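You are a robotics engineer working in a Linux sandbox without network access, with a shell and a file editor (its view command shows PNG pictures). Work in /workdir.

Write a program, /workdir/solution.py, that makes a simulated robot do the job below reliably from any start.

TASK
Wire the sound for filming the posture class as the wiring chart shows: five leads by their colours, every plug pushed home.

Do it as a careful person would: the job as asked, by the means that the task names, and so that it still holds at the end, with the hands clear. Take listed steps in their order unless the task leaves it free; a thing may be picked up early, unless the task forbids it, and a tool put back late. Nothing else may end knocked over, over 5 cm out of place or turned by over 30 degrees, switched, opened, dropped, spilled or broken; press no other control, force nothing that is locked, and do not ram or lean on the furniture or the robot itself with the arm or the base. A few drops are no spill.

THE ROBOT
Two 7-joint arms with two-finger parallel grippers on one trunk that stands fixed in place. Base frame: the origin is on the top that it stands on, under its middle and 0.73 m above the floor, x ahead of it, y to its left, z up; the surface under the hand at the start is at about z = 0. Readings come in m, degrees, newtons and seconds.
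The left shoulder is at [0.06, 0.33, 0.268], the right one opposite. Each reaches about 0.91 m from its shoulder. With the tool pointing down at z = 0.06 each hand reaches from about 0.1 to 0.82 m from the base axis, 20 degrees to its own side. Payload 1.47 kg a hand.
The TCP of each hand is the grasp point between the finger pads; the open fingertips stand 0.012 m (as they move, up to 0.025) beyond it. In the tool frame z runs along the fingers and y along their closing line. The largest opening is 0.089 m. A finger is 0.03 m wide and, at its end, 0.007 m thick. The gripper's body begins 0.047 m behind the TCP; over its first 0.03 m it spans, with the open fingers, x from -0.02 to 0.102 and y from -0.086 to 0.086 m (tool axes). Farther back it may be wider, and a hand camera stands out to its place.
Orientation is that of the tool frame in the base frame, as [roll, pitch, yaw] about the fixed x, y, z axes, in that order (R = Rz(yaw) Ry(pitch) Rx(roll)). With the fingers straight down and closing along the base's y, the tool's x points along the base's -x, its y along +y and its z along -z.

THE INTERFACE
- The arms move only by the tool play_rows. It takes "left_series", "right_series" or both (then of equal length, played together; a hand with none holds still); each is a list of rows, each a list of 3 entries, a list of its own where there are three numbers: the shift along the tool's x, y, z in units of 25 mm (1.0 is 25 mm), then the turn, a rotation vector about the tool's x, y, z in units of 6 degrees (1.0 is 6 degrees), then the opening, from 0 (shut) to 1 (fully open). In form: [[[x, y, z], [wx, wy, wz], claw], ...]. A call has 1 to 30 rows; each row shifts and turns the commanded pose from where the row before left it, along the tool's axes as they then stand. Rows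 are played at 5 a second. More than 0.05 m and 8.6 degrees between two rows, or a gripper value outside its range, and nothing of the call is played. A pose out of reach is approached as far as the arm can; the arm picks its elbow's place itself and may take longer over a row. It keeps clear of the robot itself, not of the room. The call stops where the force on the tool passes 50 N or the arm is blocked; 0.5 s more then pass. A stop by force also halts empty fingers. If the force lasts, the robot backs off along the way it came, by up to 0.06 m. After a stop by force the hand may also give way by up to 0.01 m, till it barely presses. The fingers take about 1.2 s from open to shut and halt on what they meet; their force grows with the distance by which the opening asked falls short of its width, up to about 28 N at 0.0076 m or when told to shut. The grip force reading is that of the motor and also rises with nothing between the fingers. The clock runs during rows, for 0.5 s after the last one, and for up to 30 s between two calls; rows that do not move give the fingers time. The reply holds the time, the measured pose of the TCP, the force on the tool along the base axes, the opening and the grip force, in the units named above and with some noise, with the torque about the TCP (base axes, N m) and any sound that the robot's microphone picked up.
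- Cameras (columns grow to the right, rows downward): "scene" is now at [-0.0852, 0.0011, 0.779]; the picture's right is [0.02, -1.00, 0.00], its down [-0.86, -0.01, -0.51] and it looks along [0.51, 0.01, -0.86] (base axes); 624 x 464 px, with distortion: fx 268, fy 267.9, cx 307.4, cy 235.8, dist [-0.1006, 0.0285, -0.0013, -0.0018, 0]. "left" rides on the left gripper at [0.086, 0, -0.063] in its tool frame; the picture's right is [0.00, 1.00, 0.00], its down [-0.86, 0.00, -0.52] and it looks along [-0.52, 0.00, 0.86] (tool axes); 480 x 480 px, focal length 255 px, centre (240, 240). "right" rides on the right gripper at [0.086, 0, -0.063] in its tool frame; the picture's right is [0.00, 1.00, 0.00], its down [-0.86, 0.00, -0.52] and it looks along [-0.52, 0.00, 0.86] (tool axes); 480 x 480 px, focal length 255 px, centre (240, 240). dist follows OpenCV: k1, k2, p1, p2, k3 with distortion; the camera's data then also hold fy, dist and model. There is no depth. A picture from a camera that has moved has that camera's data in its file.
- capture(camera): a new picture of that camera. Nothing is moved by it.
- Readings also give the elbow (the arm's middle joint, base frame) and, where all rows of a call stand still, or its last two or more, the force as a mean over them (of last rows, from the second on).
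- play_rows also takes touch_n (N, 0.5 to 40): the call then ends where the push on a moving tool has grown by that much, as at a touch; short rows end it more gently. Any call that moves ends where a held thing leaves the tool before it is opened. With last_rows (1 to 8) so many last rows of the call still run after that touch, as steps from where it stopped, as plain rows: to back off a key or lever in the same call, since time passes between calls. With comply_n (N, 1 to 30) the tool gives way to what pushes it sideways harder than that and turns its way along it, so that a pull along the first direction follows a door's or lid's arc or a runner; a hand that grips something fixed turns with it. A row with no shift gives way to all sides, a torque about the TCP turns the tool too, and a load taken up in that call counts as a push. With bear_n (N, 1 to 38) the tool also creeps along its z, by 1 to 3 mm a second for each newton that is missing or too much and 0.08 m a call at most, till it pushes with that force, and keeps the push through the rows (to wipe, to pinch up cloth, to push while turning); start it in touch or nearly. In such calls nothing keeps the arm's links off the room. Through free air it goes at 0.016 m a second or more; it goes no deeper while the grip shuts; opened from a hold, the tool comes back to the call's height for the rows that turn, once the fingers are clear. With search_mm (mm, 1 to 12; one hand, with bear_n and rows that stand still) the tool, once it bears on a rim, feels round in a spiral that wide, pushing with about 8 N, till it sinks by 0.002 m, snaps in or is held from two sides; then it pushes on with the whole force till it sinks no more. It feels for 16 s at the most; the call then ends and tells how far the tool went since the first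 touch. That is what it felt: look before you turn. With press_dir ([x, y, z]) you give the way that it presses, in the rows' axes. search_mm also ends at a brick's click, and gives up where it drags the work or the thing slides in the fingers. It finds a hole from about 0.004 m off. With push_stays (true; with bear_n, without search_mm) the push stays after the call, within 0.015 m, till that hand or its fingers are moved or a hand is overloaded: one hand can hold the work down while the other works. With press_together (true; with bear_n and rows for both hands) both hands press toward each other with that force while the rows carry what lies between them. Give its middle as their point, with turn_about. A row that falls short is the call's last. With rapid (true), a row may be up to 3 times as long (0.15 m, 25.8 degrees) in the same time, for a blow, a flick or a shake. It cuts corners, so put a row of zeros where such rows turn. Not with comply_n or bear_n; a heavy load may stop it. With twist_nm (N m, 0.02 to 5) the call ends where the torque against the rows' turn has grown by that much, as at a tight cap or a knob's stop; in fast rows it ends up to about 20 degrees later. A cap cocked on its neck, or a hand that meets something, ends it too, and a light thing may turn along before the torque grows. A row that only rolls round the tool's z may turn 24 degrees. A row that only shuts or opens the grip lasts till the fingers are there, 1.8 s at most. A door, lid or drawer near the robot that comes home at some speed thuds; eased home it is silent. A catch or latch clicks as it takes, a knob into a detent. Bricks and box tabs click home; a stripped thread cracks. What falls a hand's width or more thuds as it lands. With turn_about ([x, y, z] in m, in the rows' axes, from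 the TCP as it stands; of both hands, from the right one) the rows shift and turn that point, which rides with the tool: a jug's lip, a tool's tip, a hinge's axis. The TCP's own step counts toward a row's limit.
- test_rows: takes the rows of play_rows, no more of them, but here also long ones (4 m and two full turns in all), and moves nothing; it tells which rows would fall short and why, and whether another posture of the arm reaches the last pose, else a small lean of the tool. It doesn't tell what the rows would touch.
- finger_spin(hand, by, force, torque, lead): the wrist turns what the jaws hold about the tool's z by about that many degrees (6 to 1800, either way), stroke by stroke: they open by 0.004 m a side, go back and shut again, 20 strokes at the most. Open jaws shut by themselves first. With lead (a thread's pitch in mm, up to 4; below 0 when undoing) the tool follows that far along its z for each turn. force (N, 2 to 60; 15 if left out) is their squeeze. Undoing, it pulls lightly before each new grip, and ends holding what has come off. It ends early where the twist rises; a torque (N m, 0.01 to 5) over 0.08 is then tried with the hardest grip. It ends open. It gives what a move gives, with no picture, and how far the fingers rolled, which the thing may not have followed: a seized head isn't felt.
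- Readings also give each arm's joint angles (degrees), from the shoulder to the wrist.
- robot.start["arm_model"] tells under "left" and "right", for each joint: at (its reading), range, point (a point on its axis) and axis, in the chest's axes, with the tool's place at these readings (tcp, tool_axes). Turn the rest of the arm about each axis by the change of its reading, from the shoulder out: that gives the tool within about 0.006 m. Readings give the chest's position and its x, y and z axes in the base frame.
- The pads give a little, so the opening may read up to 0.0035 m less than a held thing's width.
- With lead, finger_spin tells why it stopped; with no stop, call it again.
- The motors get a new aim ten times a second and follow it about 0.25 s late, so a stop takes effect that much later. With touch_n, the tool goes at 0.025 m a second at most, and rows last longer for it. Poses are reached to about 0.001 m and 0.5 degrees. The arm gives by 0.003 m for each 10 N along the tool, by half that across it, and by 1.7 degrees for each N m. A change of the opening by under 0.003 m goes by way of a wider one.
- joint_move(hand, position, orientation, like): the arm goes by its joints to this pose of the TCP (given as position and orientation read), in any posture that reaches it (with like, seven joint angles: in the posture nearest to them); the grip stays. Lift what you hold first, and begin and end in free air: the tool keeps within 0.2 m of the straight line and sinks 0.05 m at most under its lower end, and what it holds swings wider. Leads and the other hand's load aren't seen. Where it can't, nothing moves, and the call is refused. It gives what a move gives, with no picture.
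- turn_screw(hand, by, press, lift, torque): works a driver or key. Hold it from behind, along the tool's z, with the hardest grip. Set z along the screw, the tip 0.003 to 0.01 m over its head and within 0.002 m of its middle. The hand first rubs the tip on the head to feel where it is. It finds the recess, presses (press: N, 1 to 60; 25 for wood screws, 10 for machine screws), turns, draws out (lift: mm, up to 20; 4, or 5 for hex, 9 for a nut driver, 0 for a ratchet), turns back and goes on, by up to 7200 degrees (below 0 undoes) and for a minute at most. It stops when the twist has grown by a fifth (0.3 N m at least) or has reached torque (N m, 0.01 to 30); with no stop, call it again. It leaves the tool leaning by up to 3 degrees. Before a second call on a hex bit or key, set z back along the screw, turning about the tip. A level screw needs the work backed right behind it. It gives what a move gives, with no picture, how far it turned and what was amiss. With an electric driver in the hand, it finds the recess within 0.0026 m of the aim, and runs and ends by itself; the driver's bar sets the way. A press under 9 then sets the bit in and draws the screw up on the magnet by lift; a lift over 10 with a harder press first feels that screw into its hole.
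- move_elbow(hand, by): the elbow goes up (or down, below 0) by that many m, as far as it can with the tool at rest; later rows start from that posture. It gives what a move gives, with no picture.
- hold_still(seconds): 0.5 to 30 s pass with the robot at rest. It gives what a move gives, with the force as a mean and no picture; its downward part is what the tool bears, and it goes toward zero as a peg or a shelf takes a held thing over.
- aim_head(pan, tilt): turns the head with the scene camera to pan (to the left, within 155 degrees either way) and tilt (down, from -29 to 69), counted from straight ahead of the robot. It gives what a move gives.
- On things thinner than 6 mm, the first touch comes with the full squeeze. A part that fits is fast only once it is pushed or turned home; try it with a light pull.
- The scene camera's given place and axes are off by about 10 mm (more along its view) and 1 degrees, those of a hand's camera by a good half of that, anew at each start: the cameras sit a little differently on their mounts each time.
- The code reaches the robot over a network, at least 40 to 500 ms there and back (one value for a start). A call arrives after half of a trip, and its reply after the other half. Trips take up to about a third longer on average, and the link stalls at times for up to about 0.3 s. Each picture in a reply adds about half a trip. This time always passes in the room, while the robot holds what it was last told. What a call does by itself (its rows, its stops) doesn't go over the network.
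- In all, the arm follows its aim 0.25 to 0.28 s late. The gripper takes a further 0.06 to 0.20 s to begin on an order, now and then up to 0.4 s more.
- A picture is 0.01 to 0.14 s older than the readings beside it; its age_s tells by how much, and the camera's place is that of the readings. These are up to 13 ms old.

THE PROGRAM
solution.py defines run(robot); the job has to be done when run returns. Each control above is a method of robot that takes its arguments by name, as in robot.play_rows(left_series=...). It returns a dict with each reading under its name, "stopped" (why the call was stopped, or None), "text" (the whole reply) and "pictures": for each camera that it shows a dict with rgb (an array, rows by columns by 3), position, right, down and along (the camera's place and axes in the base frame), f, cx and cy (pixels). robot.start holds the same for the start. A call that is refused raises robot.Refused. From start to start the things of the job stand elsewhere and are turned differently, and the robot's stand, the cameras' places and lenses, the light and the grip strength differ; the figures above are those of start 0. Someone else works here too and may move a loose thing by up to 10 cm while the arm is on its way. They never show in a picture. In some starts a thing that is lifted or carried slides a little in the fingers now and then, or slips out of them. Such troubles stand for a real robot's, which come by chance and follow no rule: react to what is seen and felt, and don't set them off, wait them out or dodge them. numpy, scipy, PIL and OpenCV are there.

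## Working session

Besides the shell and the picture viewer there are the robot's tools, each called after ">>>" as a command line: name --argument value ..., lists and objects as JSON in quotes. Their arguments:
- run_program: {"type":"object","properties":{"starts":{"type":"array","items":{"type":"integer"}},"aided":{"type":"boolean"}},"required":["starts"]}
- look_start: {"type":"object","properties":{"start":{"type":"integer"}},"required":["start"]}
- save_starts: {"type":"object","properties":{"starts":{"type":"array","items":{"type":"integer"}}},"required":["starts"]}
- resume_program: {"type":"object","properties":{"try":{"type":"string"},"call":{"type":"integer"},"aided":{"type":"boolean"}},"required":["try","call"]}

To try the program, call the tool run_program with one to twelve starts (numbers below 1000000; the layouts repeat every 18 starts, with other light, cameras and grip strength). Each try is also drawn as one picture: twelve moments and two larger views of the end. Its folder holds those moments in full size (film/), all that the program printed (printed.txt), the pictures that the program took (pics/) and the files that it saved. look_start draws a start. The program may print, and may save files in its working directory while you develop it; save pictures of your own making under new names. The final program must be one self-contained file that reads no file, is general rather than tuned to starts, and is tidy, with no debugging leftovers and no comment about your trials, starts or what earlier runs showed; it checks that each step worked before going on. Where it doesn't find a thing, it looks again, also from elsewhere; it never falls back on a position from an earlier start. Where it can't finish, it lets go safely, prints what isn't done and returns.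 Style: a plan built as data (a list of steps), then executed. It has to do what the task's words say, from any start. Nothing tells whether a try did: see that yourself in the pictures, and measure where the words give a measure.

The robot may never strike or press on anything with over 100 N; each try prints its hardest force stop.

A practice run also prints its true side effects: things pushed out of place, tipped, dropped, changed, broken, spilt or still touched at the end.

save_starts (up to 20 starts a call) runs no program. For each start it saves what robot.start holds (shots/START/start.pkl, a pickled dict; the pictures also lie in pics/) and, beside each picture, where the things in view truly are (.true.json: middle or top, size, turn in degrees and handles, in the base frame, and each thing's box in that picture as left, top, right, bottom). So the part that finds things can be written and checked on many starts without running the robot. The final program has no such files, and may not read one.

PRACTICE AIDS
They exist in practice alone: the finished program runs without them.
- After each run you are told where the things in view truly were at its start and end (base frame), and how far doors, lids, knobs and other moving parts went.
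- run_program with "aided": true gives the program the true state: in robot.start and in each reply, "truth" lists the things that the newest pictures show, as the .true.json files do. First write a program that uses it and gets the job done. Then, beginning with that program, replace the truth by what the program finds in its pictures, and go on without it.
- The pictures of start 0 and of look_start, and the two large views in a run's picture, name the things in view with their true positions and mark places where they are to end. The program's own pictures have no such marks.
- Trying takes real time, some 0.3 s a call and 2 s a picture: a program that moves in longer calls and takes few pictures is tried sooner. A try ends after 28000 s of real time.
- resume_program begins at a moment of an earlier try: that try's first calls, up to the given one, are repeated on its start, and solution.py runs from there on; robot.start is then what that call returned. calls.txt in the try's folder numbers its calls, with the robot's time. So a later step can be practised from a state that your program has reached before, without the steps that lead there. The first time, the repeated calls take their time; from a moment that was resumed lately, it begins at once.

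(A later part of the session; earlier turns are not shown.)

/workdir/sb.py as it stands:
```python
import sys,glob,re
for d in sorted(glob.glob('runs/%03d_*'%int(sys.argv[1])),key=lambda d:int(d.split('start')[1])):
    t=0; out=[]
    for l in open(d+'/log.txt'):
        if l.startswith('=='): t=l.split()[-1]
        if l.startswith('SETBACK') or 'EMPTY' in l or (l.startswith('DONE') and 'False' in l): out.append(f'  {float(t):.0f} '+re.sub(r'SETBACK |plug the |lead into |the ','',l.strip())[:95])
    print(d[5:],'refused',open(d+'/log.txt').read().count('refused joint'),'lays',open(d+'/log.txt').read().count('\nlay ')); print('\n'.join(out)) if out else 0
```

>>> run_program --starts '[1,4,5,6,7,8,9,10,11,12,14,16]' --aided true

```text
start 1: the program ran to its end; ended at 1297 s after 747 calls; force stops 0; side effects: none; picture: runs/023_start1/film.png
truly, at the start (base frame, m): red lead middle [0.26, -0.084, 0.003]; red plug middle [0.28, 0.217, 0.007], turned 170.0 degrees; red plug middle [0.251, -0.385, 0.008], turned 163.0 degrees; yellow lead middle [0.233, 0.11, 0.003]; yellow plug middle [0.295, 0.339, 0.006], turned -9.0 degrees; yellow plug middle [0.173, -0.12, 0.006], turned 148.0 degrees; green lead middle [0.355, -0.095, 0.003]; green plug middle [0.348, 0.13, 0.006], turned 5.0 degrees; green plug middle [0.361, -0.318, 0.006], turned 178.0 degrees; blue lead middle [0.2, -0.101, 0.004]; blue plug middle [0.099, 0.08, 0.006], turned -134.0 degrees; blue plug middle [0.229, -0.309, 0.006], turned -1.0 degrees; purple lead middle [0.316, -0.04, 0.003]; purple plug middle [0.326, 0.227, 0.007], turned 177.0 degrees; purple plug middle [0.309, -0.307, 0.007], turned -1.0 degrees; video camera middle [0.452, -0.245, 0.058], turned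 -83.0 degrees
truly, at the end (base frame, m): red lead middle [0.42, 0.108, 0.08]; red plug middle [0.392, 0.296, 0.046], turned 44.0 degrees; red plug middle [0.402, -0.027, 0.052], turned 105.0 degrees; yellow lead middle [0.469, 0.082, 0.129]; yellow plug middle [0.413, 0.205, 0.05], turned 38.0 degrees; yellow plug middle [0.397, 0.01, 0.06], turned 125.0 degrees; green lead middle [0.468, 0.0, 0.137]; green plug middle [0.426, 0.101, 0.044], turned 3.0 degrees; green plug middle [0.407, -0.065, 0.06], turned 116.0 degrees; blue lead middle [0.457, -0.18, 0.153]; blue plug middle [0.418, -0.14, 0.06], turned 61.0 degrees; blue plug middle [0.421, -0.249, 0.042], turned 160.0 degrees; purple lead middle [0.426, -0.195, 0.09]; purple plug middle [0.413, -0.103, 0.052], turned -41.0 degrees; purple plug middle [0.414, -0.345, 0.074], turned -126.0 degrees; barrel roller middle [0.27, -0.635, 0.026], turned -180.0 degrees
All ten plugs are home.

start 4: the program ran to its end; ended at 1221 s after 772 calls; force stops 0; side effects: none; picture: runs/023_start4/film.png
truly, at the start (base frame, m): red lead middle [0.185, 0.004, 0.003]; red plug middle [0.205, 0.306, 0.007], turned -3.0 degrees; red plug middle [0.165, -0.297, 0.007], turned 175.0 degrees; yellow lead middle [0.119, 0.03, 0.003]; yellow plug middle [0.128, 0.269, 0.006], turned 14.0 degrees; yellow plug middle [0.111, -0.209, 0.006], turned 5.0 degrees; green lead middle [0.304, 0.006, 0.003]; green plug middle [0.314, 0.23, 0.006], turned 1.0 degrees; green plug middle [0.293, -0.217, 0.006], turned 173.0 degrees; blue lead middle [0.289, -0.087, 0.003]; blue plug middle [0.291, 0.127, 0.006], turned 178.0 degrees; blue plug middle [0.29, -0.301, 0.006], turned 2.0 degrees; purple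 lead middle [0.246, -0.034, 0.003]; purple plug middle [0.257, 0.233, 0.007], turned 177.0 degrees; purple plug middle [0.237, -0.301, 0.007], turned -1.0 degrees; video camera middle [0.401, -0.197, 0.058], turned -96.0 degrees
truly, at the end (base frame, m): red lead middle [0.407, 0.14, 0.116]; red plug middle [0.397, 0.351, 0.046], turned -51.0 degrees; red plug middle [0.342, 0.024, 0.052], turned 171.0 degrees; yellow lead middle [0.416, 0.123, 0.111]; yellow plug middle [0.369, 0.249, 0.05], turned -144.0 degrees; yellow plug middle [0.342, 0.062, 0.061], turned -77.0 degrees; green lead middle [0.404, 0.046, 0.146]; green plug middle [0.383, 0.148, 0.044], turned 30.0 degrees; green plug middle [0.343, -0.014, 0.06], turned 27.0 degrees; blue lead middle [0.389, -0.131, 0.157]; blue plug middle [0.344, -0.09, 0.06], turned 81.0 degrees; blue plug middle [0.371, -0.193, 0.042], turned 158.0 degrees; purple lead middle [0.353, -0.148, 0.094]; purple plug middle [0.344, -0.052, 0.052], turned 93.0 degrees; purple plug middle [0.364, -0.302, 0.074], turned 142.0 degrees; barrel roller middle [0.22, -0.586, 0.026], turned 180.0 degrees
truly, parts that move: room door lever turns from 0 (shut) to 40 (open) degrees: -0 at the start, -0 to -0 on the way, -0 at the end
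Setback in the step 'plug the green lead into MUSIC OUT': the right arm has no clear way.
Setback in the step 'plug the green lead into MUSIC OUT': the right arm has no clear way.
Setback in the step 'plug the green lead into MUSIC': the left arm has no clear way.
Setback in the step 'plug the green lead into MUSIC': the left arm has no clear way.
All ten plugs are home.

start 5: the program ran to its end; ended at 1348 s after 766 calls; force stops 0; side effects: none; picture: runs/023_start5/film.png
truly, at the start (base frame, m): red lead middle [0.271, -0.037, 0.003]; red plug middle [0.252, 0.265, 0.007], turned 4.0 degrees; red plug middle [0.288, -0.338, 0.007], turned -178.0 degrees; yellow lead middle [0.163, -0.014, 0.003]; yellow plug middle [0.119, 0.221, 0.006], turned 27.0 degrees; yellow plug middle [0.207, -0.249, 0.006], turned 18.0 degrees; green lead middle [0.359, -0.101, 0.003]; green plug middle [0.362, 0.123, 0.006], turned 2.0 degrees; green plug middle [0.355, -0.325, 0.006], turned 175.0 degrees; blue lead middle [0.243, -0.116, 0.003]; blue plug middle [0.251, 0.098, 0.006], turned 176.0 degrees; blue plug middle [0.238, -0.33, 0.006], turned 1.0 degrees; purple lead middle [0.312, 0.059, 0.003]; purple plug middle [0.293, 0.325, 0.008], turned -178.0 degrees; purple plug middle [0.332, -0.207, 0.008], turned 170.0 degrees; video camera middle [0.435, -0.24, 0.058], turned -89.0 degrees
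truly, at the end (base frame, m): red lead middle [0.457, 0.112, 0.108]; red plug middle [0.482, 0.309, 0.046], turned 30.0 degrees; red plug middle [0.411, -0.02, 0.052], turned 82.0 degrees; yellow lead middle [0.477, 0.074, 0.127]; yellow plug middle [0.422, 0.202, 0.05], turned 25.0 degrees; yellow plug middle [0.41, 0.018, 0.06], turned 100.0 degrees; green lead middle [0.473, 0.003, 0.136]; green plug middle [0.432, 0.106, 0.044], turned -1.0 degrees; green plug middle [0.412, -0.058, 0.06], turned 118.0 degrees; blue lead middle [0.466, -0.191, 0.138]; blue plug middle [0.414, -0.134, 0.06], turned 5.0 degrees; blue plug middle [0.404, -0.241, 0.042], turned 152.0 degrees; purple lead middle [0.429, -0.195, 0.103]; purple plug middle [0.413, -0.096, 0.052], turned -36.0 degrees; purple plug middle [0.413, -0.346, 0.074], turned -142.0 degrees; barrel roller middle [0.27, -0.635, 0.026], turned -180.0 degrees
truly, parts that move: room door lever turns from 0 (shut) to 40 (open) degrees: -0 at the start, -0 to -0 on the way, -0 at the end
All ten plugs are home.

start 6: the program ran to its end; ended at 2016 s after 1074 calls; force stops 0; side effects: none; picture: runs/023_start6/film.png
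truly, at the start (base frame, m): red lead middle [0.238, -0.01, 0.003]; red plug middle [0.237, 0.292, 0.007], turned 1.0 degrees; red plug middle [0.237, -0.312, 0.007], turned 179.0 degrees; yellow lead middle [0.14, -0.069, 0.003]; yellow plug middle [0.109, 0.168, 0.006], turned 23.0 degrees; yellow plug middle [0.171, -0.306, 0.006], turned 15.0 degrees; green lead middle [0.3, -0.099, 0.004]; green plug middle [0.3, 0.125, 0.006], turned -8.0 degrees; green plug middle [0.31, -0.322, 0.006], turned 179.0 degrees; blue lead middle [0.203, -0.08, 0.003]; blue plug middle [0.204, 0.134, 0.006], turned 178.0 degrees; blue plug middle [0.204, -0.294, 0.006], turned 3.0 degrees; purple lead middle [0.327, 0.048, 0.004]; purple plug middle [0.385, 0.308, 0.008], turned -61.0 degrees; purple plug middle [0.274, -0.213, 0.008], turned 0.0 degrees; music player middle [0.399, 0.107, 0.054], turned -103.0 degrees
truly, at the end (base frame, m): red lead middle [0.41, 0.065, 0.113]; red plug middle [0.495, 0.279, 0.046], turned -39.0 degrees; red plug middle [0.308, -0.069, 0.053], turned 112.0 degrees; yellow lead middle [0.37, -0.009, 0.071]; yellow plug middle [0.319, 0.105, 0.053], turned 58.0 degrees; yellow plug middle [0.291, -0.035, 0.062], turned 142.0 degrees; green lead middle [0.407, -0.034, 0.139]; green plug middle [0.385, 0.059, 0.044], turned 49.0 degrees; green plug middle [0.326, -0.102, 0.061], turned 115.0 degrees; blue lead middle [0.408, -0.179, 0.143]; blue plug middle [0.361, -0.17, 0.06], turned 101.0 degrees; blue plug middle [0.365, -0.237, 0.042], turned 154.0 degrees; purple lead middle [0.254, -0.037, 0.004]; purple plug middle [0.287, 0.208, 0.008], turned -169.0 degrees; purple plug middle [0.168, -0.279, 0.008], turned -33.0 degrees; barrel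 roller middle [0.22, -0.635, 0.026], turned -180.0 degrees
Setback in the step 'plug the purple lead into SPKR IN': the purple lead is caught on something.
Setback in the step 'plug the purple lead into SPKR IN': the right arm was stopped on its way: stopped (right hand): the held thing left the tool; the commanded pose is now the measured one.
Setback in the step 'plug the purple lead into SPKR': the hand met something over the purple plug.
Setback in the step 'plug the purple lead into SPKR': the hand met something over the purple plug.
Setback in the step 'plug the red lead into MIC': the red plug could not be taken so that it fits MIC.
Setback in the step 'plug the red lead into MIC': the red plug could not be taken so that it fits MIC.
Setback in the step 'plug the red lead into MIC': the red plug could not be taken so that it fits MIC.
Not done: no plug is home in SPKR IN, SPKR.

start 7: the program ran to its end; ended at 1698 s after 1141 calls; force stops 0; side effects: none; picture: runs/023_start7/film.png
truly, at the start (base frame, m): red lead middle [0.316, 0.053, 0.004]; red plug middle [0.338, 0.354, 0.007], turned -3.0 degrees; red plug middle [0.296, -0.247, 0.007], turned 176.0 degrees; yellow lead middle [0.245, 0.069, 0.003]; yellow plug middle [0.298, 0.301, 0.006], turned -3.0 degrees; yellow plug middle [0.187, -0.162, 0.006], turned -5.0 degrees; green lead middle [0.35, -0.154, 0.003]; green plug middle [0.338, 0.07, 0.006], turned 7.0 degrees; green plug middle [0.361, -0.377, 0.006], turned 178.0 degrees; blue lead middle [0.251, -0.114, 0.003]; blue plug middle [0.28, 0.097, 0.006], turned 178.0 degrees; blue plug middle [0.187, -0.316, 0.006], turned -21.0 degrees; purple lead middle [0.325, -0.088, 0.003]; purple plug middle [0.335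, 0.178, 0.007], turned 179.0 degrees; purple plug middle [0.321, -0.354, 0.007], turned 0.0 degrees; music player middle [0.438, 0.04, 0.054], turned -93.0 degrees
truly, at the end (base frame, m): red lead middle [0.393, 0.061, 0.053]; red plug middle [0.408, 0.247, 0.046], turned -172.0 degrees; red plug middle [0.415, -0.072, 0.052], turned 14.0 degrees; yellow lead middle [0.359, 0.083, 0.052]; yellow plug middle [0.419, 0.15, 0.05], turned 51.0 degrees; yellow plug middle [0.415, -0.034, 0.06], turned -106.0 degrees; green lead middle [0.38, -0.005, 0.066]; green plug middle [0.411, 0.043, 0.044], turned 150.0 degrees; green plug middle [0.415, -0.11, 0.06], turned 123.0 degrees; blue lead middle [0.47, -0.215, 0.141]; blue plug middle [0.415, -0.186, 0.06], turned 54.0 degrees; blue plug middle [0.418, -0.27, 0.042], turned 153.0 degrees; purple lead middle [0.384, -0.198, 0.051]; purple plug middle [0.339, 0.041, 0.012], turned -19.0 degrees; purple plug middle [0.417, -0.379, 0.074], turned -131.0 degrees; barrel roller middle [0.27, -0.685, 0.026], turned -180.0 degrees
Setback in the step 'plug the purple lead into SPKR': no hand can get at the purple plug.
Setback in the step 'plug the purple lead into SPKR': the hand met something over the purple plug.
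Setback in the step 'plug the purple lead into SPKR': the purple plug is not where it was seen.
Setback in the step 'plug the purple lead into SPKR': the purple plug is not where it was seen.
Setback in the step 'plug the purple lead into SPKR': the purple plug is not where it was seen.
Setback in the step 'plug the purple lead into SPKR': the purple plug is not where it was seen.
Setback in the step 'plug the purple lead into SPKR': the purple plug is not where it was seen.
Setback in the step 'plug the purple lead into SPKR': the purple plug is not where it was seen.
Not done: no plug is home in SPKR.

start 8: the program ran to its end; ended at 1592 s after 950 calls; force stops 0; side effects: none; picture: runs/023_start8/film.png
truly, at the start (base frame, m): red lead middle [0.286, -0.052, 0.003]; red plug middle [0.284, 0.251, 0.007], turned 1.0 degrees; red plug middle [0.286, -0.353, 0.007], turned 179.0 degrees; yellow lead middle [0.204, -0.059, 0.003]; yellow plug middle [0.259, 0.174, 0.006], turned 4.0 degrees; yellow plug middle [0.148, -0.291, 0.006], turned -4.0 degrees; green lead middle [0.357, -0.12, 0.003]; green plug middle [0.356, 0.104, 0.006], turned 3.0 degrees; green plug middle [0.356, -0.344, 0.006], turned 176.0 degrees; blue lead middle [0.224, -0.142, 0.003]; blue plug middle [0.25, 0.071, 0.006], turned 172.0 degrees; purple lead middle [0.322, -0.07, 0.003]; purple plug middle [0.322, 0.197, 0.008], turned 177.0 degrees; purple plug middle [0.322, -0.337, 0.008], turned 169.0 degrees; monitor speaker middle [0.442, -0.387, 0.041], turned -95.0 degrees; video camera middle [0.438, -0.278, 0.058], turned -85.0 degrees
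truly, at the end (base frame, m): red lead middle [0.421, 0.061, 0.077]; red plug middle [0.439, 0.254, 0.046], turned 30.0 degrees; red plug middle [0.415, -0.072, 0.052], turned 95.0 degrees; yellow lead middle [0.381, 0.091, 0.058]; yellow plug middle [0.424, 0.154, 0.05], turned 40.0 degrees; yellow plug middle [0.415, -0.034, 0.06], turned -99.0 degrees; green lead middle [0.471, -0.052, 0.142]; green plug middle [0.426, 0.039, 0.044], turned 6.0 degrees; green plug middle [0.415, -0.11, 0.06], turned 114.0 degrees; blue lead middle [0.457, -0.226, 0.139]; blue plug middle [0.415, -0.186, 0.06], turned -168.0 degrees; blue plug middle [0.407, -0.281, 0.042], turned -30.0 degrees; purple lead middle [0.443, -0.244, 0.11]; purple plug middle [0.415, -0.148, 0.052], turned -58.0 degrees; purple plug middle [0.416, -0.385, 0.074], turned -136.0 degrees; barrel roller middle [0.27, -0.686, 0.026], turned 180.0 degrees
All ten plugs are home.

start 9: the program ran to its end; ended at 1888 s after 1128 calls; force stops 2, the hardest at 50 N; side effects: none; picture: runs/023_start9/film.png
truly, at the start (base frame, m): red lead middle [0.213, -0.086, 0.003]; red plug middle [0.237, 0.216, 0.007], turned -4.0 degrees; red plug middle [0.188, -0.386, 0.007], turned 174.0 degrees; yellow lead middle [0.171, 0.095, 0.003]; yellow plug middle [0.217, 0.33, 0.006], turned 7.0 degrees; yellow plug middle [0.124, -0.139, 0.006], turned -2.0 degrees; green lead middle [0.302, -0.142, 0.005]; green plug middle [0.25, 0.059, 0.006], turned 26.0 degrees; green plug middle [0.306, -0.362, 0.006], turned -173.0 degrees; blue lead middle [0.178, -0.065, 0.003]; blue plug middle [0.193, 0.148, 0.006], turned 174.0 degrees; blue plug middle [0.165, -0.279, 0.006], turned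 -1.0 degrees; purple lead middle [0.286, 0.0, 0.003]; purple plug middle [0.276, 0.265, 0.007], turned -178.0 degrees; purple plug middle [0.27, -0.262, 0.008], turned -26.0 degrees; music player middle [0.409, 0.097, 0.054], turned -93.0 degrees
truly, at the end (base frame, m): red lead middle [0.364, 0.123, 0.07]; red plug middle [0.409, 0.302, 0.046], turned 53.0 degrees; red plug middle [0.365, -0.022, 0.052], turned 72.0 degrees; yellow lead middle [0.429, 0.092, 0.141]; yellow plug middle [0.37, 0.201, 0.05], turned 41.0 degrees; yellow plug middle [0.365, 0.016, 0.06], turned 100.0 degrees; green lead middle [0.387, -0.016, 0.076]; green plug middle [0.383, 0.099, 0.044], turned 51.0 degrees; green plug middle [0.365, -0.06, 0.06], turned 93.0 degrees; blue lead middle [0.411, -0.168, 0.153]; blue plug middle [0.365, -0.136, 0.06], turned -5.0 degrees; blue plug middle [0.374, -0.221, 0.042], turned -147.0 degrees; purple lead middle [0.373, -0.179, 0.09]; purple plug middle [0.365, -0.098, 0.055], turned -137.0 degrees; purple plug middle [0.423, -0.343, 0.074], turned 1.0 degrees; barrel roller middle [0.22, -0.635, 0.026], turned -180.0 degrees
Setback in the step 'plug the yellow lead into CLIP': the left arm was stopped on its way: stopped (left hand): the force on the tool passed its limit at 50 N (the readings are from after the stop); the commanded pose is now the measured one.
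Not done: no plug is home in SPKR.

start 10: the program ran to its end; ended at 1643 s after 1002 calls; force stops 0; side effects: none; picture: runs/023_start10/film.png
truly, at the start (base frame, m): red lead middle [0.321, -0.073, 0.003]; red plug middle [0.286, 0.226, 0.007], turned 9.0 degrees; red plug middle [0.369, -0.37, 0.007], turned -172.0 degrees; yellow lead middle [0.17, 0.067, 0.003]; yellow plug middle [0.205, 0.298, 0.006], turned 19.0 degrees; yellow plug middle [0.049, -0.12, 0.006], turned -54.0 degrees; green lead middle [0.349, -0.003, 0.003]; green plug middle [0.333, 0.219, 0.006], turned -10.0 degrees; green plug middle [0.359, -0.224, 0.006], turned 171.0 degrees; blue lead middle [0.208, -0.068, 0.003]; blue plug middle [0.261, 0.139, 0.006], turned 165.0 degrees; blue plug middle [0.157, -0.276, 0.006], turned -12.0 degrees; purple lead middle [0.356, 0.065, 0.004]; purple plug middle [0.386, 0.326, 0.007], turned -4.0 degrees; purple plug middle [0.312, -0.196, 0.007], turned 178.0 degrees; video camera middle [0.446, -0.235, 0.058], turned -90.0 degrees
truly, at the end (base frame, m): red lead middle [0.45, 0.107, 0.101]; red plug middle [0.48, 0.301, 0.046], turned 31.0 degrees; red plug middle [0.42, -0.02, 0.055], turned 73.0 degrees; yellow lead middle [0.442, 0.093, 0.1]; yellow plug middle [0.421, 0.21, 0.05], turned 52.0 degrees; yellow plug middle [0.424, 0.018, 0.06], turned 155.0 degrees; green lead middle [0.425, -0.032, 0.074]; green plug middle [0.433, 0.102, 0.044], turned 7.0 degrees; green plug middle [0.416, -0.058, 0.06], turned 103.0 degrees; blue lead middle [0.452, -0.143, 0.134]; blue plug middle [0.409, -0.133, 0.06], turned 124.0 degrees; blue plug middle [0.415, -0.235, 0.042], turned 64.0 degrees; purple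 lead middle [0.452, -0.219, 0.116]; purple plug middle [0.413, -0.095, 0.052], turned 103.0 degrees; purple plug middle [0.437, -0.351, 0.074], turned 73.0 degrees; barrel roller middle [0.27, -0.635, 0.026], turned -180.0 degrees
truly, parts that move: room door lever turns from 0 (shut) to 40 (open) degrees: -0 at the start, -0 to -0 on the way, -0 at the end
Not done: no plug is home in MIC.

start 11: the program ran to its end; ended at 1443 s after 888 calls; force stops 0; side effects: none; picture: runs/023_start11/film.png
truly, at the start (base frame, m): red lead middle [0.228, 0.021, 0.003]; red plug middle [0.21, 0.322, 0.007], turned -168.0 degrees; red plug middle [0.236, -0.28, 0.008], turned -179.0 degrees; yellow lead middle [0.14, -0.026, 0.003]; yellow plug middle [0.134, 0.213, 0.006], turned 4.0 degrees; yellow plug middle [0.148, -0.265, 0.006], turned -175.0 degrees; green lead middle [0.309, -0.057, 0.003]; green plug middle [0.294, 0.167, 0.006], turned 7.0 degrees; green plug middle [0.322, -0.28, 0.006], turned 180.0 degrees; blue lead middle [0.124, -0.034, 0.006]; blue plug middle [-0.009, 0.101, 0.006], turned 76.0 degrees; blue plug middle [0.157, -0.237, 0.006], turned -177.0 degrees; purple lead middle [0.267, 0.041, 0.003]; purple plug middle [0.263, 0.308, 0.007], turned -180.0 degrees; purple plug middle [0.273, -0.226, 0.007], turned 2.0 degrees; video camera middle [0.402, -0.188, 0.058], turned -94.0 degrees
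truly, at the end (base frame, m): red lead middle [0.337, 0.171, 0.065]; red plug middle [0.348, 0.352, 0.046], turned -48.0 degrees; red plug middle [0.372, 0.034, 0.053], turned -153.0 degrees; yellow lead middle [0.413, 0.12, 0.097]; yellow plug middle [0.366, 0.254, 0.05], turned -148.0 degrees; yellow plug middle [0.372, 0.072, 0.06], turned -99.0 degrees; green lead middle [0.38, 0.043, 0.087]; green plug middle [0.355, 0.166, 0.044], turned 3.0 degrees; green plug middle [0.371, -0.004, 0.064], turned 158.0 degrees; blue lead middle [0.428, -0.105, 0.126]; blue plug middle [0.372, -0.079, 0.06], turned 78.0 degrees; blue plug middle [0.371, -0.186, 0.042], turned 137.0 degrees; purple lead middle [0.423, -0.135, 0.12]; purple plug middle [0.372, -0.041, 0.052], turned -10.0 degrees; purple plug middle [0.376, -0.295, 0.074], turned -138.0 degrees; barrel roller middle [0.22, -0.586, 0.026], turned 180.0 degrees
truly, parts that move: room door lever turns from 0 (shut) to 40 (open) degrees: -0 at the start, -0 to -0 on the way, -0 at the end
Setback in the step 'plug the green lead into MUSIC OUT': the pin did not find the hole.
Setback in the step 'plug the green lead into MUSIC': the hand met something over the green plug.
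Setback in the step 'plug the green lead into MUSIC': the left arm has no clear way.
Not done: no plug is home in MUSIC.

start 12: the program ran to its end; ended at 1127 s after 674 calls; force stops 0; side effects: none; picture: runs/023_start12/film.png
truly, at the start (base frame, m): red lead middle [0.275, 0.038, 0.003]; red plug middle [0.262, 0.34, 0.007], turned 3.0 degrees; red plug middle [0.287, -0.263, 0.007], turned -179.0 degrees; yellow lead middle [0.205, 0.192, 0.003]; yellow plug middle [0.199, 0.431, 0.006], turned 20.0 degrees; yellow plug middle [0.211, -0.047, 0.006], turned 11.0 degrees; green lead middle [0.346, -0.004, 0.003]; green plug middle [0.342, 0.221, 0.006], turned 4.0 degrees; green plug middle [0.348, -0.227, 0.006], turned 177.0 degrees; blue lead middle [0.236, -0.008, 0.003]; blue plug middle [0.232, 0.206, 0.006], turned 179.0 degrees; blue plug middle [0.241, -0.222, 0.006], turned 4.0 degrees; purple lead middle [0.315, 0.097, 0.003]; purple plug middle [0.32, 0.364, 0.007], turned 178.0 degrees; purple plug middle [0.311, -0.17, 0.007], turned 0.0 degrees; video camera middle [0.436, -0.146, 0.058], turned -90.0 degrees
truly, at the end (base frame, m): red lead middle [0.397, 0.219, 0.067]; red plug middle [0.414, 0.405, 0.046], turned -37.0 degrees; red plug middle [0.403, 0.075, 0.052], turned -151.0 degrees; yellow lead middle [0.474, 0.18, 0.145]; yellow plug middle [0.433, 0.3, 0.05], turned 26.0 degrees; yellow plug middle [0.406, 0.113, 0.06], turned 107.0 degrees; green lead middle [0.451, 0.107, 0.148]; green plug middle [0.415, 0.204, 0.044], turned 40.0 degrees; green plug middle [0.401, 0.037, 0.06], turned 84.0 degrees; blue lead middle [0.443, -0.071, 0.147]; blue plug middle [0.397, -0.038, 0.06], turned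 98.0 degrees; blue plug middle [0.405, -0.147, 0.042], turned 168.0 degrees; purple lead middle [0.481, -0.103, 0.138]; purple plug middle [0.399, -0.001, 0.052], turned 79.0 degrees; purple plug middle [0.426, -0.255, 0.074], turned 146.0 degrees; barrel roller middle [0.27, -0.536, 0.026], turned 180.0 degrees
All ten plugs are home.

start 14: the program ran to its end; ended at 1910 s after 1119 calls; force stops 0; side effects: none; picture: runs/023_start14/film.png
truly, at the start (base frame, m): red lead middle [0.244, -0.021, 0.003]; red plug middle [0.279, 0.279, 0.007], turned -6.0 degrees; red plug middle [0.207, -0.321, 0.007], turned 172.0 degrees; yellow lead middle [0.188, -0.038, 0.003]; yellow plug middle [0.219, 0.199, 0.006], turned 9.0 degrees; yellow plug middle [0.157, -0.275, 0.006], turned 0.0 degrees; green lead middle [0.359, -0.166, 0.003]; green plug middle [0.352, 0.058, 0.006], turned 5.0 degrees; green plug middle [0.364, -0.39, 0.006], turned 177.0 degrees; blue lead middle [0.291, -0.175, 0.003]; blue plug middle [0.265, 0.037, 0.006], turned -174.0 degrees; blue plug middle [0.319, -0.387, 0.006], turned 9.0 degrees; purple lead middle [0.319, 0.042, 0.003]; purple plug middle [0.323, 0.309, 0.008], turned 177.0 degrees; purple plug middle [0.315, -0.225, 0.008], turned 166.0 degrees; music player middle [0.455, 0.096, 0.054], turned -90.0 degrees
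truly, at the end (base frame, m): red lead middle [0.421, 0.123, 0.083]; red plug middle [0.404, 0.319, 0.046], turned -42.0 degrees; red plug middle [0.419, -0.013, 0.052], turned 172.0 degrees; yellow lead middle [0.476, 0.077, 0.126]; yellow plug middle [0.402, 0.189, 0.05], turned 21.0 degrees; yellow plug middle [0.419, 0.024, 0.06], turned 104.0 degrees; green lead middle [0.477, 0.004, 0.138]; green plug middle [0.429, 0.097, 0.044], turned 4.0 degrees; green plug middle [0.418, -0.051, 0.06], turned 134.0 degrees; blue lead middle [0.459, -0.214, 0.113]; blue plug middle [0.417, -0.127, 0.06], turned -10.0 degrees; blue plug middle [0.405, -0.218, 0.042], turned 158.0 degrees; purple lead middle [0.431, -0.168, 0.097]; purple plug middle [0.417, -0.089, 0.052], turned -151.0 degrees; purple plug middle [0.422, -0.322, 0.074], turned 5.0 degrees; barrel roller middle [0.27, -0.636, 0.026], turned 180.0 degrees
Setback in the step 'plug the blue lead into CAM IN': the left arm has no clear way.
Setback in the step 'plug the blue lead into CAM IN': the hand met something over the blue plug.
All ten plugs are home.

start 16: the program ran to its end; ended at 1965 s after 1023 calls; force stops 0; side effects: none; picture: runs/023_start16/film.png
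truly, at the start (base frame, m): red lead middle [0.243, -0.057, 0.003]; red plug middle [0.277, 0.244, 0.007], turned -5.0 degrees; red plug middle [0.206, -0.357, 0.007], turned 172.0 degrees; yellow lead middle [0.2, 0.076, 0.003]; yellow plug middle [0.186, 0.315, 0.006], turned 5.0 degrees; yellow plug middle [0.214, -0.162, 0.006], turned -165.0 degrees; green lead middle [0.377, -0.092, 0.003]; green plug middle [0.357, 0.132, 0.006], turned 6.0 degrees; green plug middle [0.396, -0.314, 0.007], turned -139.0 degrees; blue lead middle [0.223, -0.111, 0.004]; blue plug middle [0.35, -0.054, 0.006], turned 57.0 degrees; blue plug middle [0.161, -0.303, 0.006], turned -12.0 degrees; purple lead middle [0.32, -0.028, 0.003]; purple plug middle [0.325, 0.239, 0.007], turned 178.0 degrees; purple plug middle [0.316, -0.295, 0.007], turned 0.0 degrees; music player middle [0.456, 0.102, 0.054], turned -92.0 degrees
truly, at the end (base frame, m): red lead middle [0.369, 0.174, 0.063]; red plug middle [0.403, 0.308, 0.046], turned 37.0 degrees; red plug middle [0.414, -0.021, 0.052], turned -94.0 degrees; yellow lead middle [0.428, 0.033, 0.077]; yellow plug middle [0.421, 0.202, 0.05], turned -65.0 degrees; yellow plug middle [0.321, -0.12, 0.01], turned -74.0 degrees; green lead middle [0.385, -0.054, 0.048]; green plug middle [0.429, 0.104, 0.044], turned 15.0 degrees; green plug middle [0.251, -0.198, 0.008], turned 125.0 degrees; blue lead middle [0.378, -0.153, 0.055]; blue plug middle [0.413, -0.135, 0.06], turned -78.0 degrees; blue plug middle [0.331, -0.166, 0.046], turned 145.0 degrees; purple lead middle [0.379, -0.208, 0.052]; purple plug middle [0.413, -0.097, 0.058], turned -33.0 degrees; purple plug middle [0.485, -0.337, 0.074], turned -157.0 degrees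; barrel roller middle [0.27, -0.635, 0.026], turned -180.0 degrees
Setback in the step 'plug the green lead into MUSIC OUT': the green lead is caught on something.
Setback in the step 'plug the green lead into MUSIC': the hand met something over the green plug.
Setback in the step 'plug the green lead into MUSIC': the hand met something over the green plug.
Setback in the step 'plug the yellow lead into CLIP': no hand can get at the yellow plug.
Setback in the step 'plug the yellow lead into CLIP': no hand can get at the yellow plug.
Setback in the step 'plug the red lead into MIC OUT': the right arm has no clear way.
Setback in the step 'plug the green lead into MUSIC': the green lead is caught on something.
Not done: no plug is home in CLIP, MUSIC, SPKR.
```

```bash
cd /workdir && cp -r src src_v4; python3 sb.py 23 | cut -c1-160; grep -c "split helped" runs/023*/log.txt | tr '\n' ' '; grep -h "SNAG\|THUD\|MOVED" /dev/null; grep "SNAG\|THUD\|MOVED\|AFRESH" runs/023*/log.txt | sed 's/runs.023_//; s/.log.txt//' | cut -c1-150 | head -70
```

```text
023_start1 refused 1 lays 2
  774 DONE SPKR IN False TRUE [-0. 1.5 12.7] tilt 2
023_start4 refused 4 lays 3
  290 green MUSIC OUT right arm has no clear way
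  308 green MUSIC OUT right arm has no clear way
  320 green MUSIC left arm has no clear way
  334 green MUSIC left arm has no clear way
023_start5 refused 1 lays 4
023_start6 refused 2 lays 17
  774 purple SPKR IN purple lead is caught on something
  874 purple SPKR IN right arm was stopped on its way: stopped (right hand): held thing left tool; co
  969 purple SPKR hand met something over purple plug
  1007 purple SPKR hand met something over purple plug
  1358 red MIC red plug could not be taken so that it fits MIC
  1587 red MIC red plug could not be taken so that it fits MIC
  1804 red MIC red plug could not be taken so that it fits MIC
023_start7 refused 1 lays 6
  970 purple SPKR no hand can get at purple plug
  998 purple SPKR hand met something over purple plug
  1349 purple SPKR purple plug is not where it was seen
  1410 purple SPKR purple plug is not where it was seen
  1471 purple SPKR purple plug is not where it was seen
  1518 purple SPKR purple plug is not where it was seen
  1577 purple SPKR purple plug is not where it was seen
  1626 purple SPKR purple plug is not where it was seen
023_start8 refused 1 lays 5
023_start9 refused 4 lays 7
  853 yellow CLIP left arm was stopped on its way: stopped (left hand): force on tool passed its limi
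  968 DONE CLIP False TRUE [ 0.8 -0.8 2.2] tilt 1
  1370 DONE SPKR False TRUE [-0.8 -0.3 4.8] tilt 1
023_start10 refused 0 lays 5
  1328 DONE MIC False TRUE [-0. 0.9 2.8] tilt 1
023_start11 refused 4 lays 3
  68 green MUSIC OUT pin did not find hole
  295 green MUSIC hand met something over green plug
  334 green MUSIC left arm has no clear way
  749 DONE CLIP False TRUE [0.3 0.5 2.7] tilt 2
  1182 DONE MUSIC False TRUE [-0.1 -0.1 2.7] tilt 1
023_start12 refused 1 lays 3
023_start14 refused 0 lays 9
  561 blue CAM IN left arm has no clear way
  609 blue CAM IN hand met something over blue plug
023_start16 refused 1 lays 7
  162 green MUSIC OUT green lead is caught on something
  391 green MUSIC hand met something over green plug
  422 green MUSIC hand met something over green plug
  850 yellow CLIP no hand can get at yellow plug
  882 yellow CLIP no hand can get at yellow plug
  1246 DONE SPKR False TRUE [ 0.9 -0.5 10.6] tilt 2
  1423 red MIC OUT right arm has no clear way
  1796 green MUSIC green lead is caught on something
runs/023_start1/log.txt:1 runs/023_start10/log.txt:0 runs/023_start11/log.txt:4 runs/023_start12/log.txt:1 runs/023_start14/log.txt:0 runs/023_start16/log.txt:1 runs/023_start4/log.txt:4 runs/023_start5/log.txt:1 runs/023_start6/log.txt:2 runs/023_start7/log.txt:1 runs/023_start8/log.txt:1 runs/023_start9/log.txt:4 start1:AFRESH SPKR IN False TRUE [-2. 1.5 7.7] tilt 1
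start1:AFRESH SPKR IN True TRUE [-2. 0.5 0.7] tilt 1
start10:MOVED barrel roller t 58.5 total [162. 131. 0.] 0.0
start10:MOVED barrel roller t 73.6 total [0. 0. 0.] 0.0
start10:MOVED barrel roller t 476.1 total [162. 131. 0.] 0.0
start10:MOVED barrel roller t 478.4 total [0. 0. 0.] 0.0
start10:MOVED barrel roller t 895.8 total [162. 131. 0.] 0.0
start10:MOVED barrel roller t 923.3 total [0. 0. 0.] 0.0
start10:MOVED barrel roller t 1294.0 total [162. 131. 0.] 0.0
start10:MOVED barrel roller t 1296.2 total [0. 0. 0.] 0.0
start10:MOVED barrel roller t 1363.6 total [162. 131. 0.] 0.0
start10:MOVED barrel roller t 1365.0 total [0. 0. 0.] 0.0
start10:AFRESH MIC False TRUE [-0. 1.9 2.8] tilt 1
start10:AFRESH MIC False TRUE [-0. 0.9 1.8] tilt 1
start10:AFRESH MIC False TRUE [-0. 1.9 1.8] tilt 2
start10:AFRESH MIC False TRUE [-0. 0.9 1.8] tilt 1
start11:MOVED barrel roller t 30.1 total [-162. -131. 0.] 0.0
start11:MOVED barrel roller t 66.2 total [0. 0. 0.] 0.0
start11:MOVED barrel roller t 317.6 total [-162. -131. 0.] 0.0
start11:MOVED barrel roller t 361.2 total [0. 0. 0.] 0.0
start11:MOVED barrel roller t 395.1 total [-162. -131. 0.] 0.0
start11:MOVED barrel roller t 410.1 total [0. 0. 0.] 0.0
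start11:MOVED barrel roller t 485.9 total [-162. -131. 0.] 0.0
start11:MOVED barrel roller t 628.3 total [0. 0. 0.] 0.0
start11:AFRESH CLIP False TRUE [-1.7 -0.5 2.7] tilt 2
start11:MOVED barrel roller t 1201.5 total [-162. -131. 0.] 0.0
start11:AFRESH MUSIC False TRUE [-1.1 -0.1 2.7] tilt 3
start11:AFRESH CLIP True TRUE [ 0. -0.1 -0.3] tilt 1
start11:AFRESH MUSIC False TRUE [-1.1 0.9 2.7] tilt 3
start11:MOVED barrel roller t 1379.5 total [0. 0. 0.] 0.0
start11:AFRESH MUSIC False TRUE [-1.1 -0.1 2.7] tilt 4
start11:MOVED barrel roller t 1443.2 total [-162. -131. 0.] 0.0
start12:MOVED ribbed roller t 122.1 total [ -54. -131. 0.] 0.0
start12:MOVED ribbed roller t 191.4 total [0. 0. 0.] 0.0
start12:MOVED ribbed roller t 311.9 total [ -54. -131. 0.] 0.0
start12:MOVED knobbly roller t 319.4 total [-162. 131. 0.] 0.0
start12:MOVED ribbed roller t 393.1 total [0. 0. 0.] 0.0
start12:MOVED ribbed roller t 745.9 total [ -54. -131. 0.] 0.0
start12:MOVED ribbed roller t 748.5 total [0. 0. 0.] 0.0
start12:MOVED barrel roller t 756.8 total [162. 131. 0.] 0.0
start12:MOVED knobbly roller t 775.1 total [0. 0. 0.] 0.0
start12:MOVED barrel roller t 776.6 total [0. 0. 0.] 0.0
start12:MOVED ribbed roller t 951.4 total [ -54. -131. 0.] 0.0
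start12:MOVED ribbed roller t 1028.5 total [0. 0. 0.] 0.0
start14:MOVED barrel roller t 234.6 total [162. 131. 0.] 0.0
start14:MOVED barrel roller t 236.9 total [0. 0. 0.] 0.0
start14:MOVED barrel roller t 370.6 total [162. 131. 0.] 0.0
start14:MOVED barrel roller t 372.3 total [0. 0. 0.] 0.0
start14:MOVED barrel roller t 1575.6 total [162. 131. 0.] 0.0
start14:MOVED barrel roller t 1577.2 total [0. 0. 0.] 0.0
start16:MOVED video camera t 99.5 total [1. 3. 8.] 1.0
start16:MOVED video camera t 102.2 total [23. 1. 13.] 1.0
start16:MOVED video camera t 105.2 total [22. 1. 1.] 1.0
start16:MOVED video camera t 232.1 total [-6. 27. 0.] -10.0
start16:MOVED video camera t 375.8 total [ 5. 23. 7.] -6.0
start16:MOVED video camera t 385.7 total [-71. 12. 7.] -21.0
start16:MOVED video camera t 387.8 total [-78. 16. 1.] -23.0
start16:MOVED barrel roller t 999.1 total [162. 131. 0.] 0.0
start16:MOVED barrel roller t 1034.5 total [0. 0. 0.] 0.0
start16:MOVED video camera t 1199.3 total [-79. 10. 1.] -16.0
start16:MOVED video camera t 1201.4 total [-80. 15. 1.] -23.0
start16:MOVED barrel roller t 1246.0 total [162. 131. 0.] 0.0
start16:MOVED barrel roller t 1278.5 total [0. 0. 0.] 0.0
start16:MOVED video camera t 1356.2 total [-65. 32. 8.] -52.0
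start16:AFRESH SPKR False TRUE [-0.1 -0.5 5.6] tilt 1
start16:MOVED video camera t 1414.6 total [-69. 37. 1.] -51.0
start16:MOVED barrel roller t 1670.3 total [162. 131. 0.] 0.0
start16:MOVED barrel roller t 1672.0 total [0. 0. 0.] 0.0
start16:MOVED barrel roller t 1830.9 total [162. 131. 0.] 0.0
start16:MOVED barrel roller t 1833.3 total [0. 0. 0.] 0.0
```

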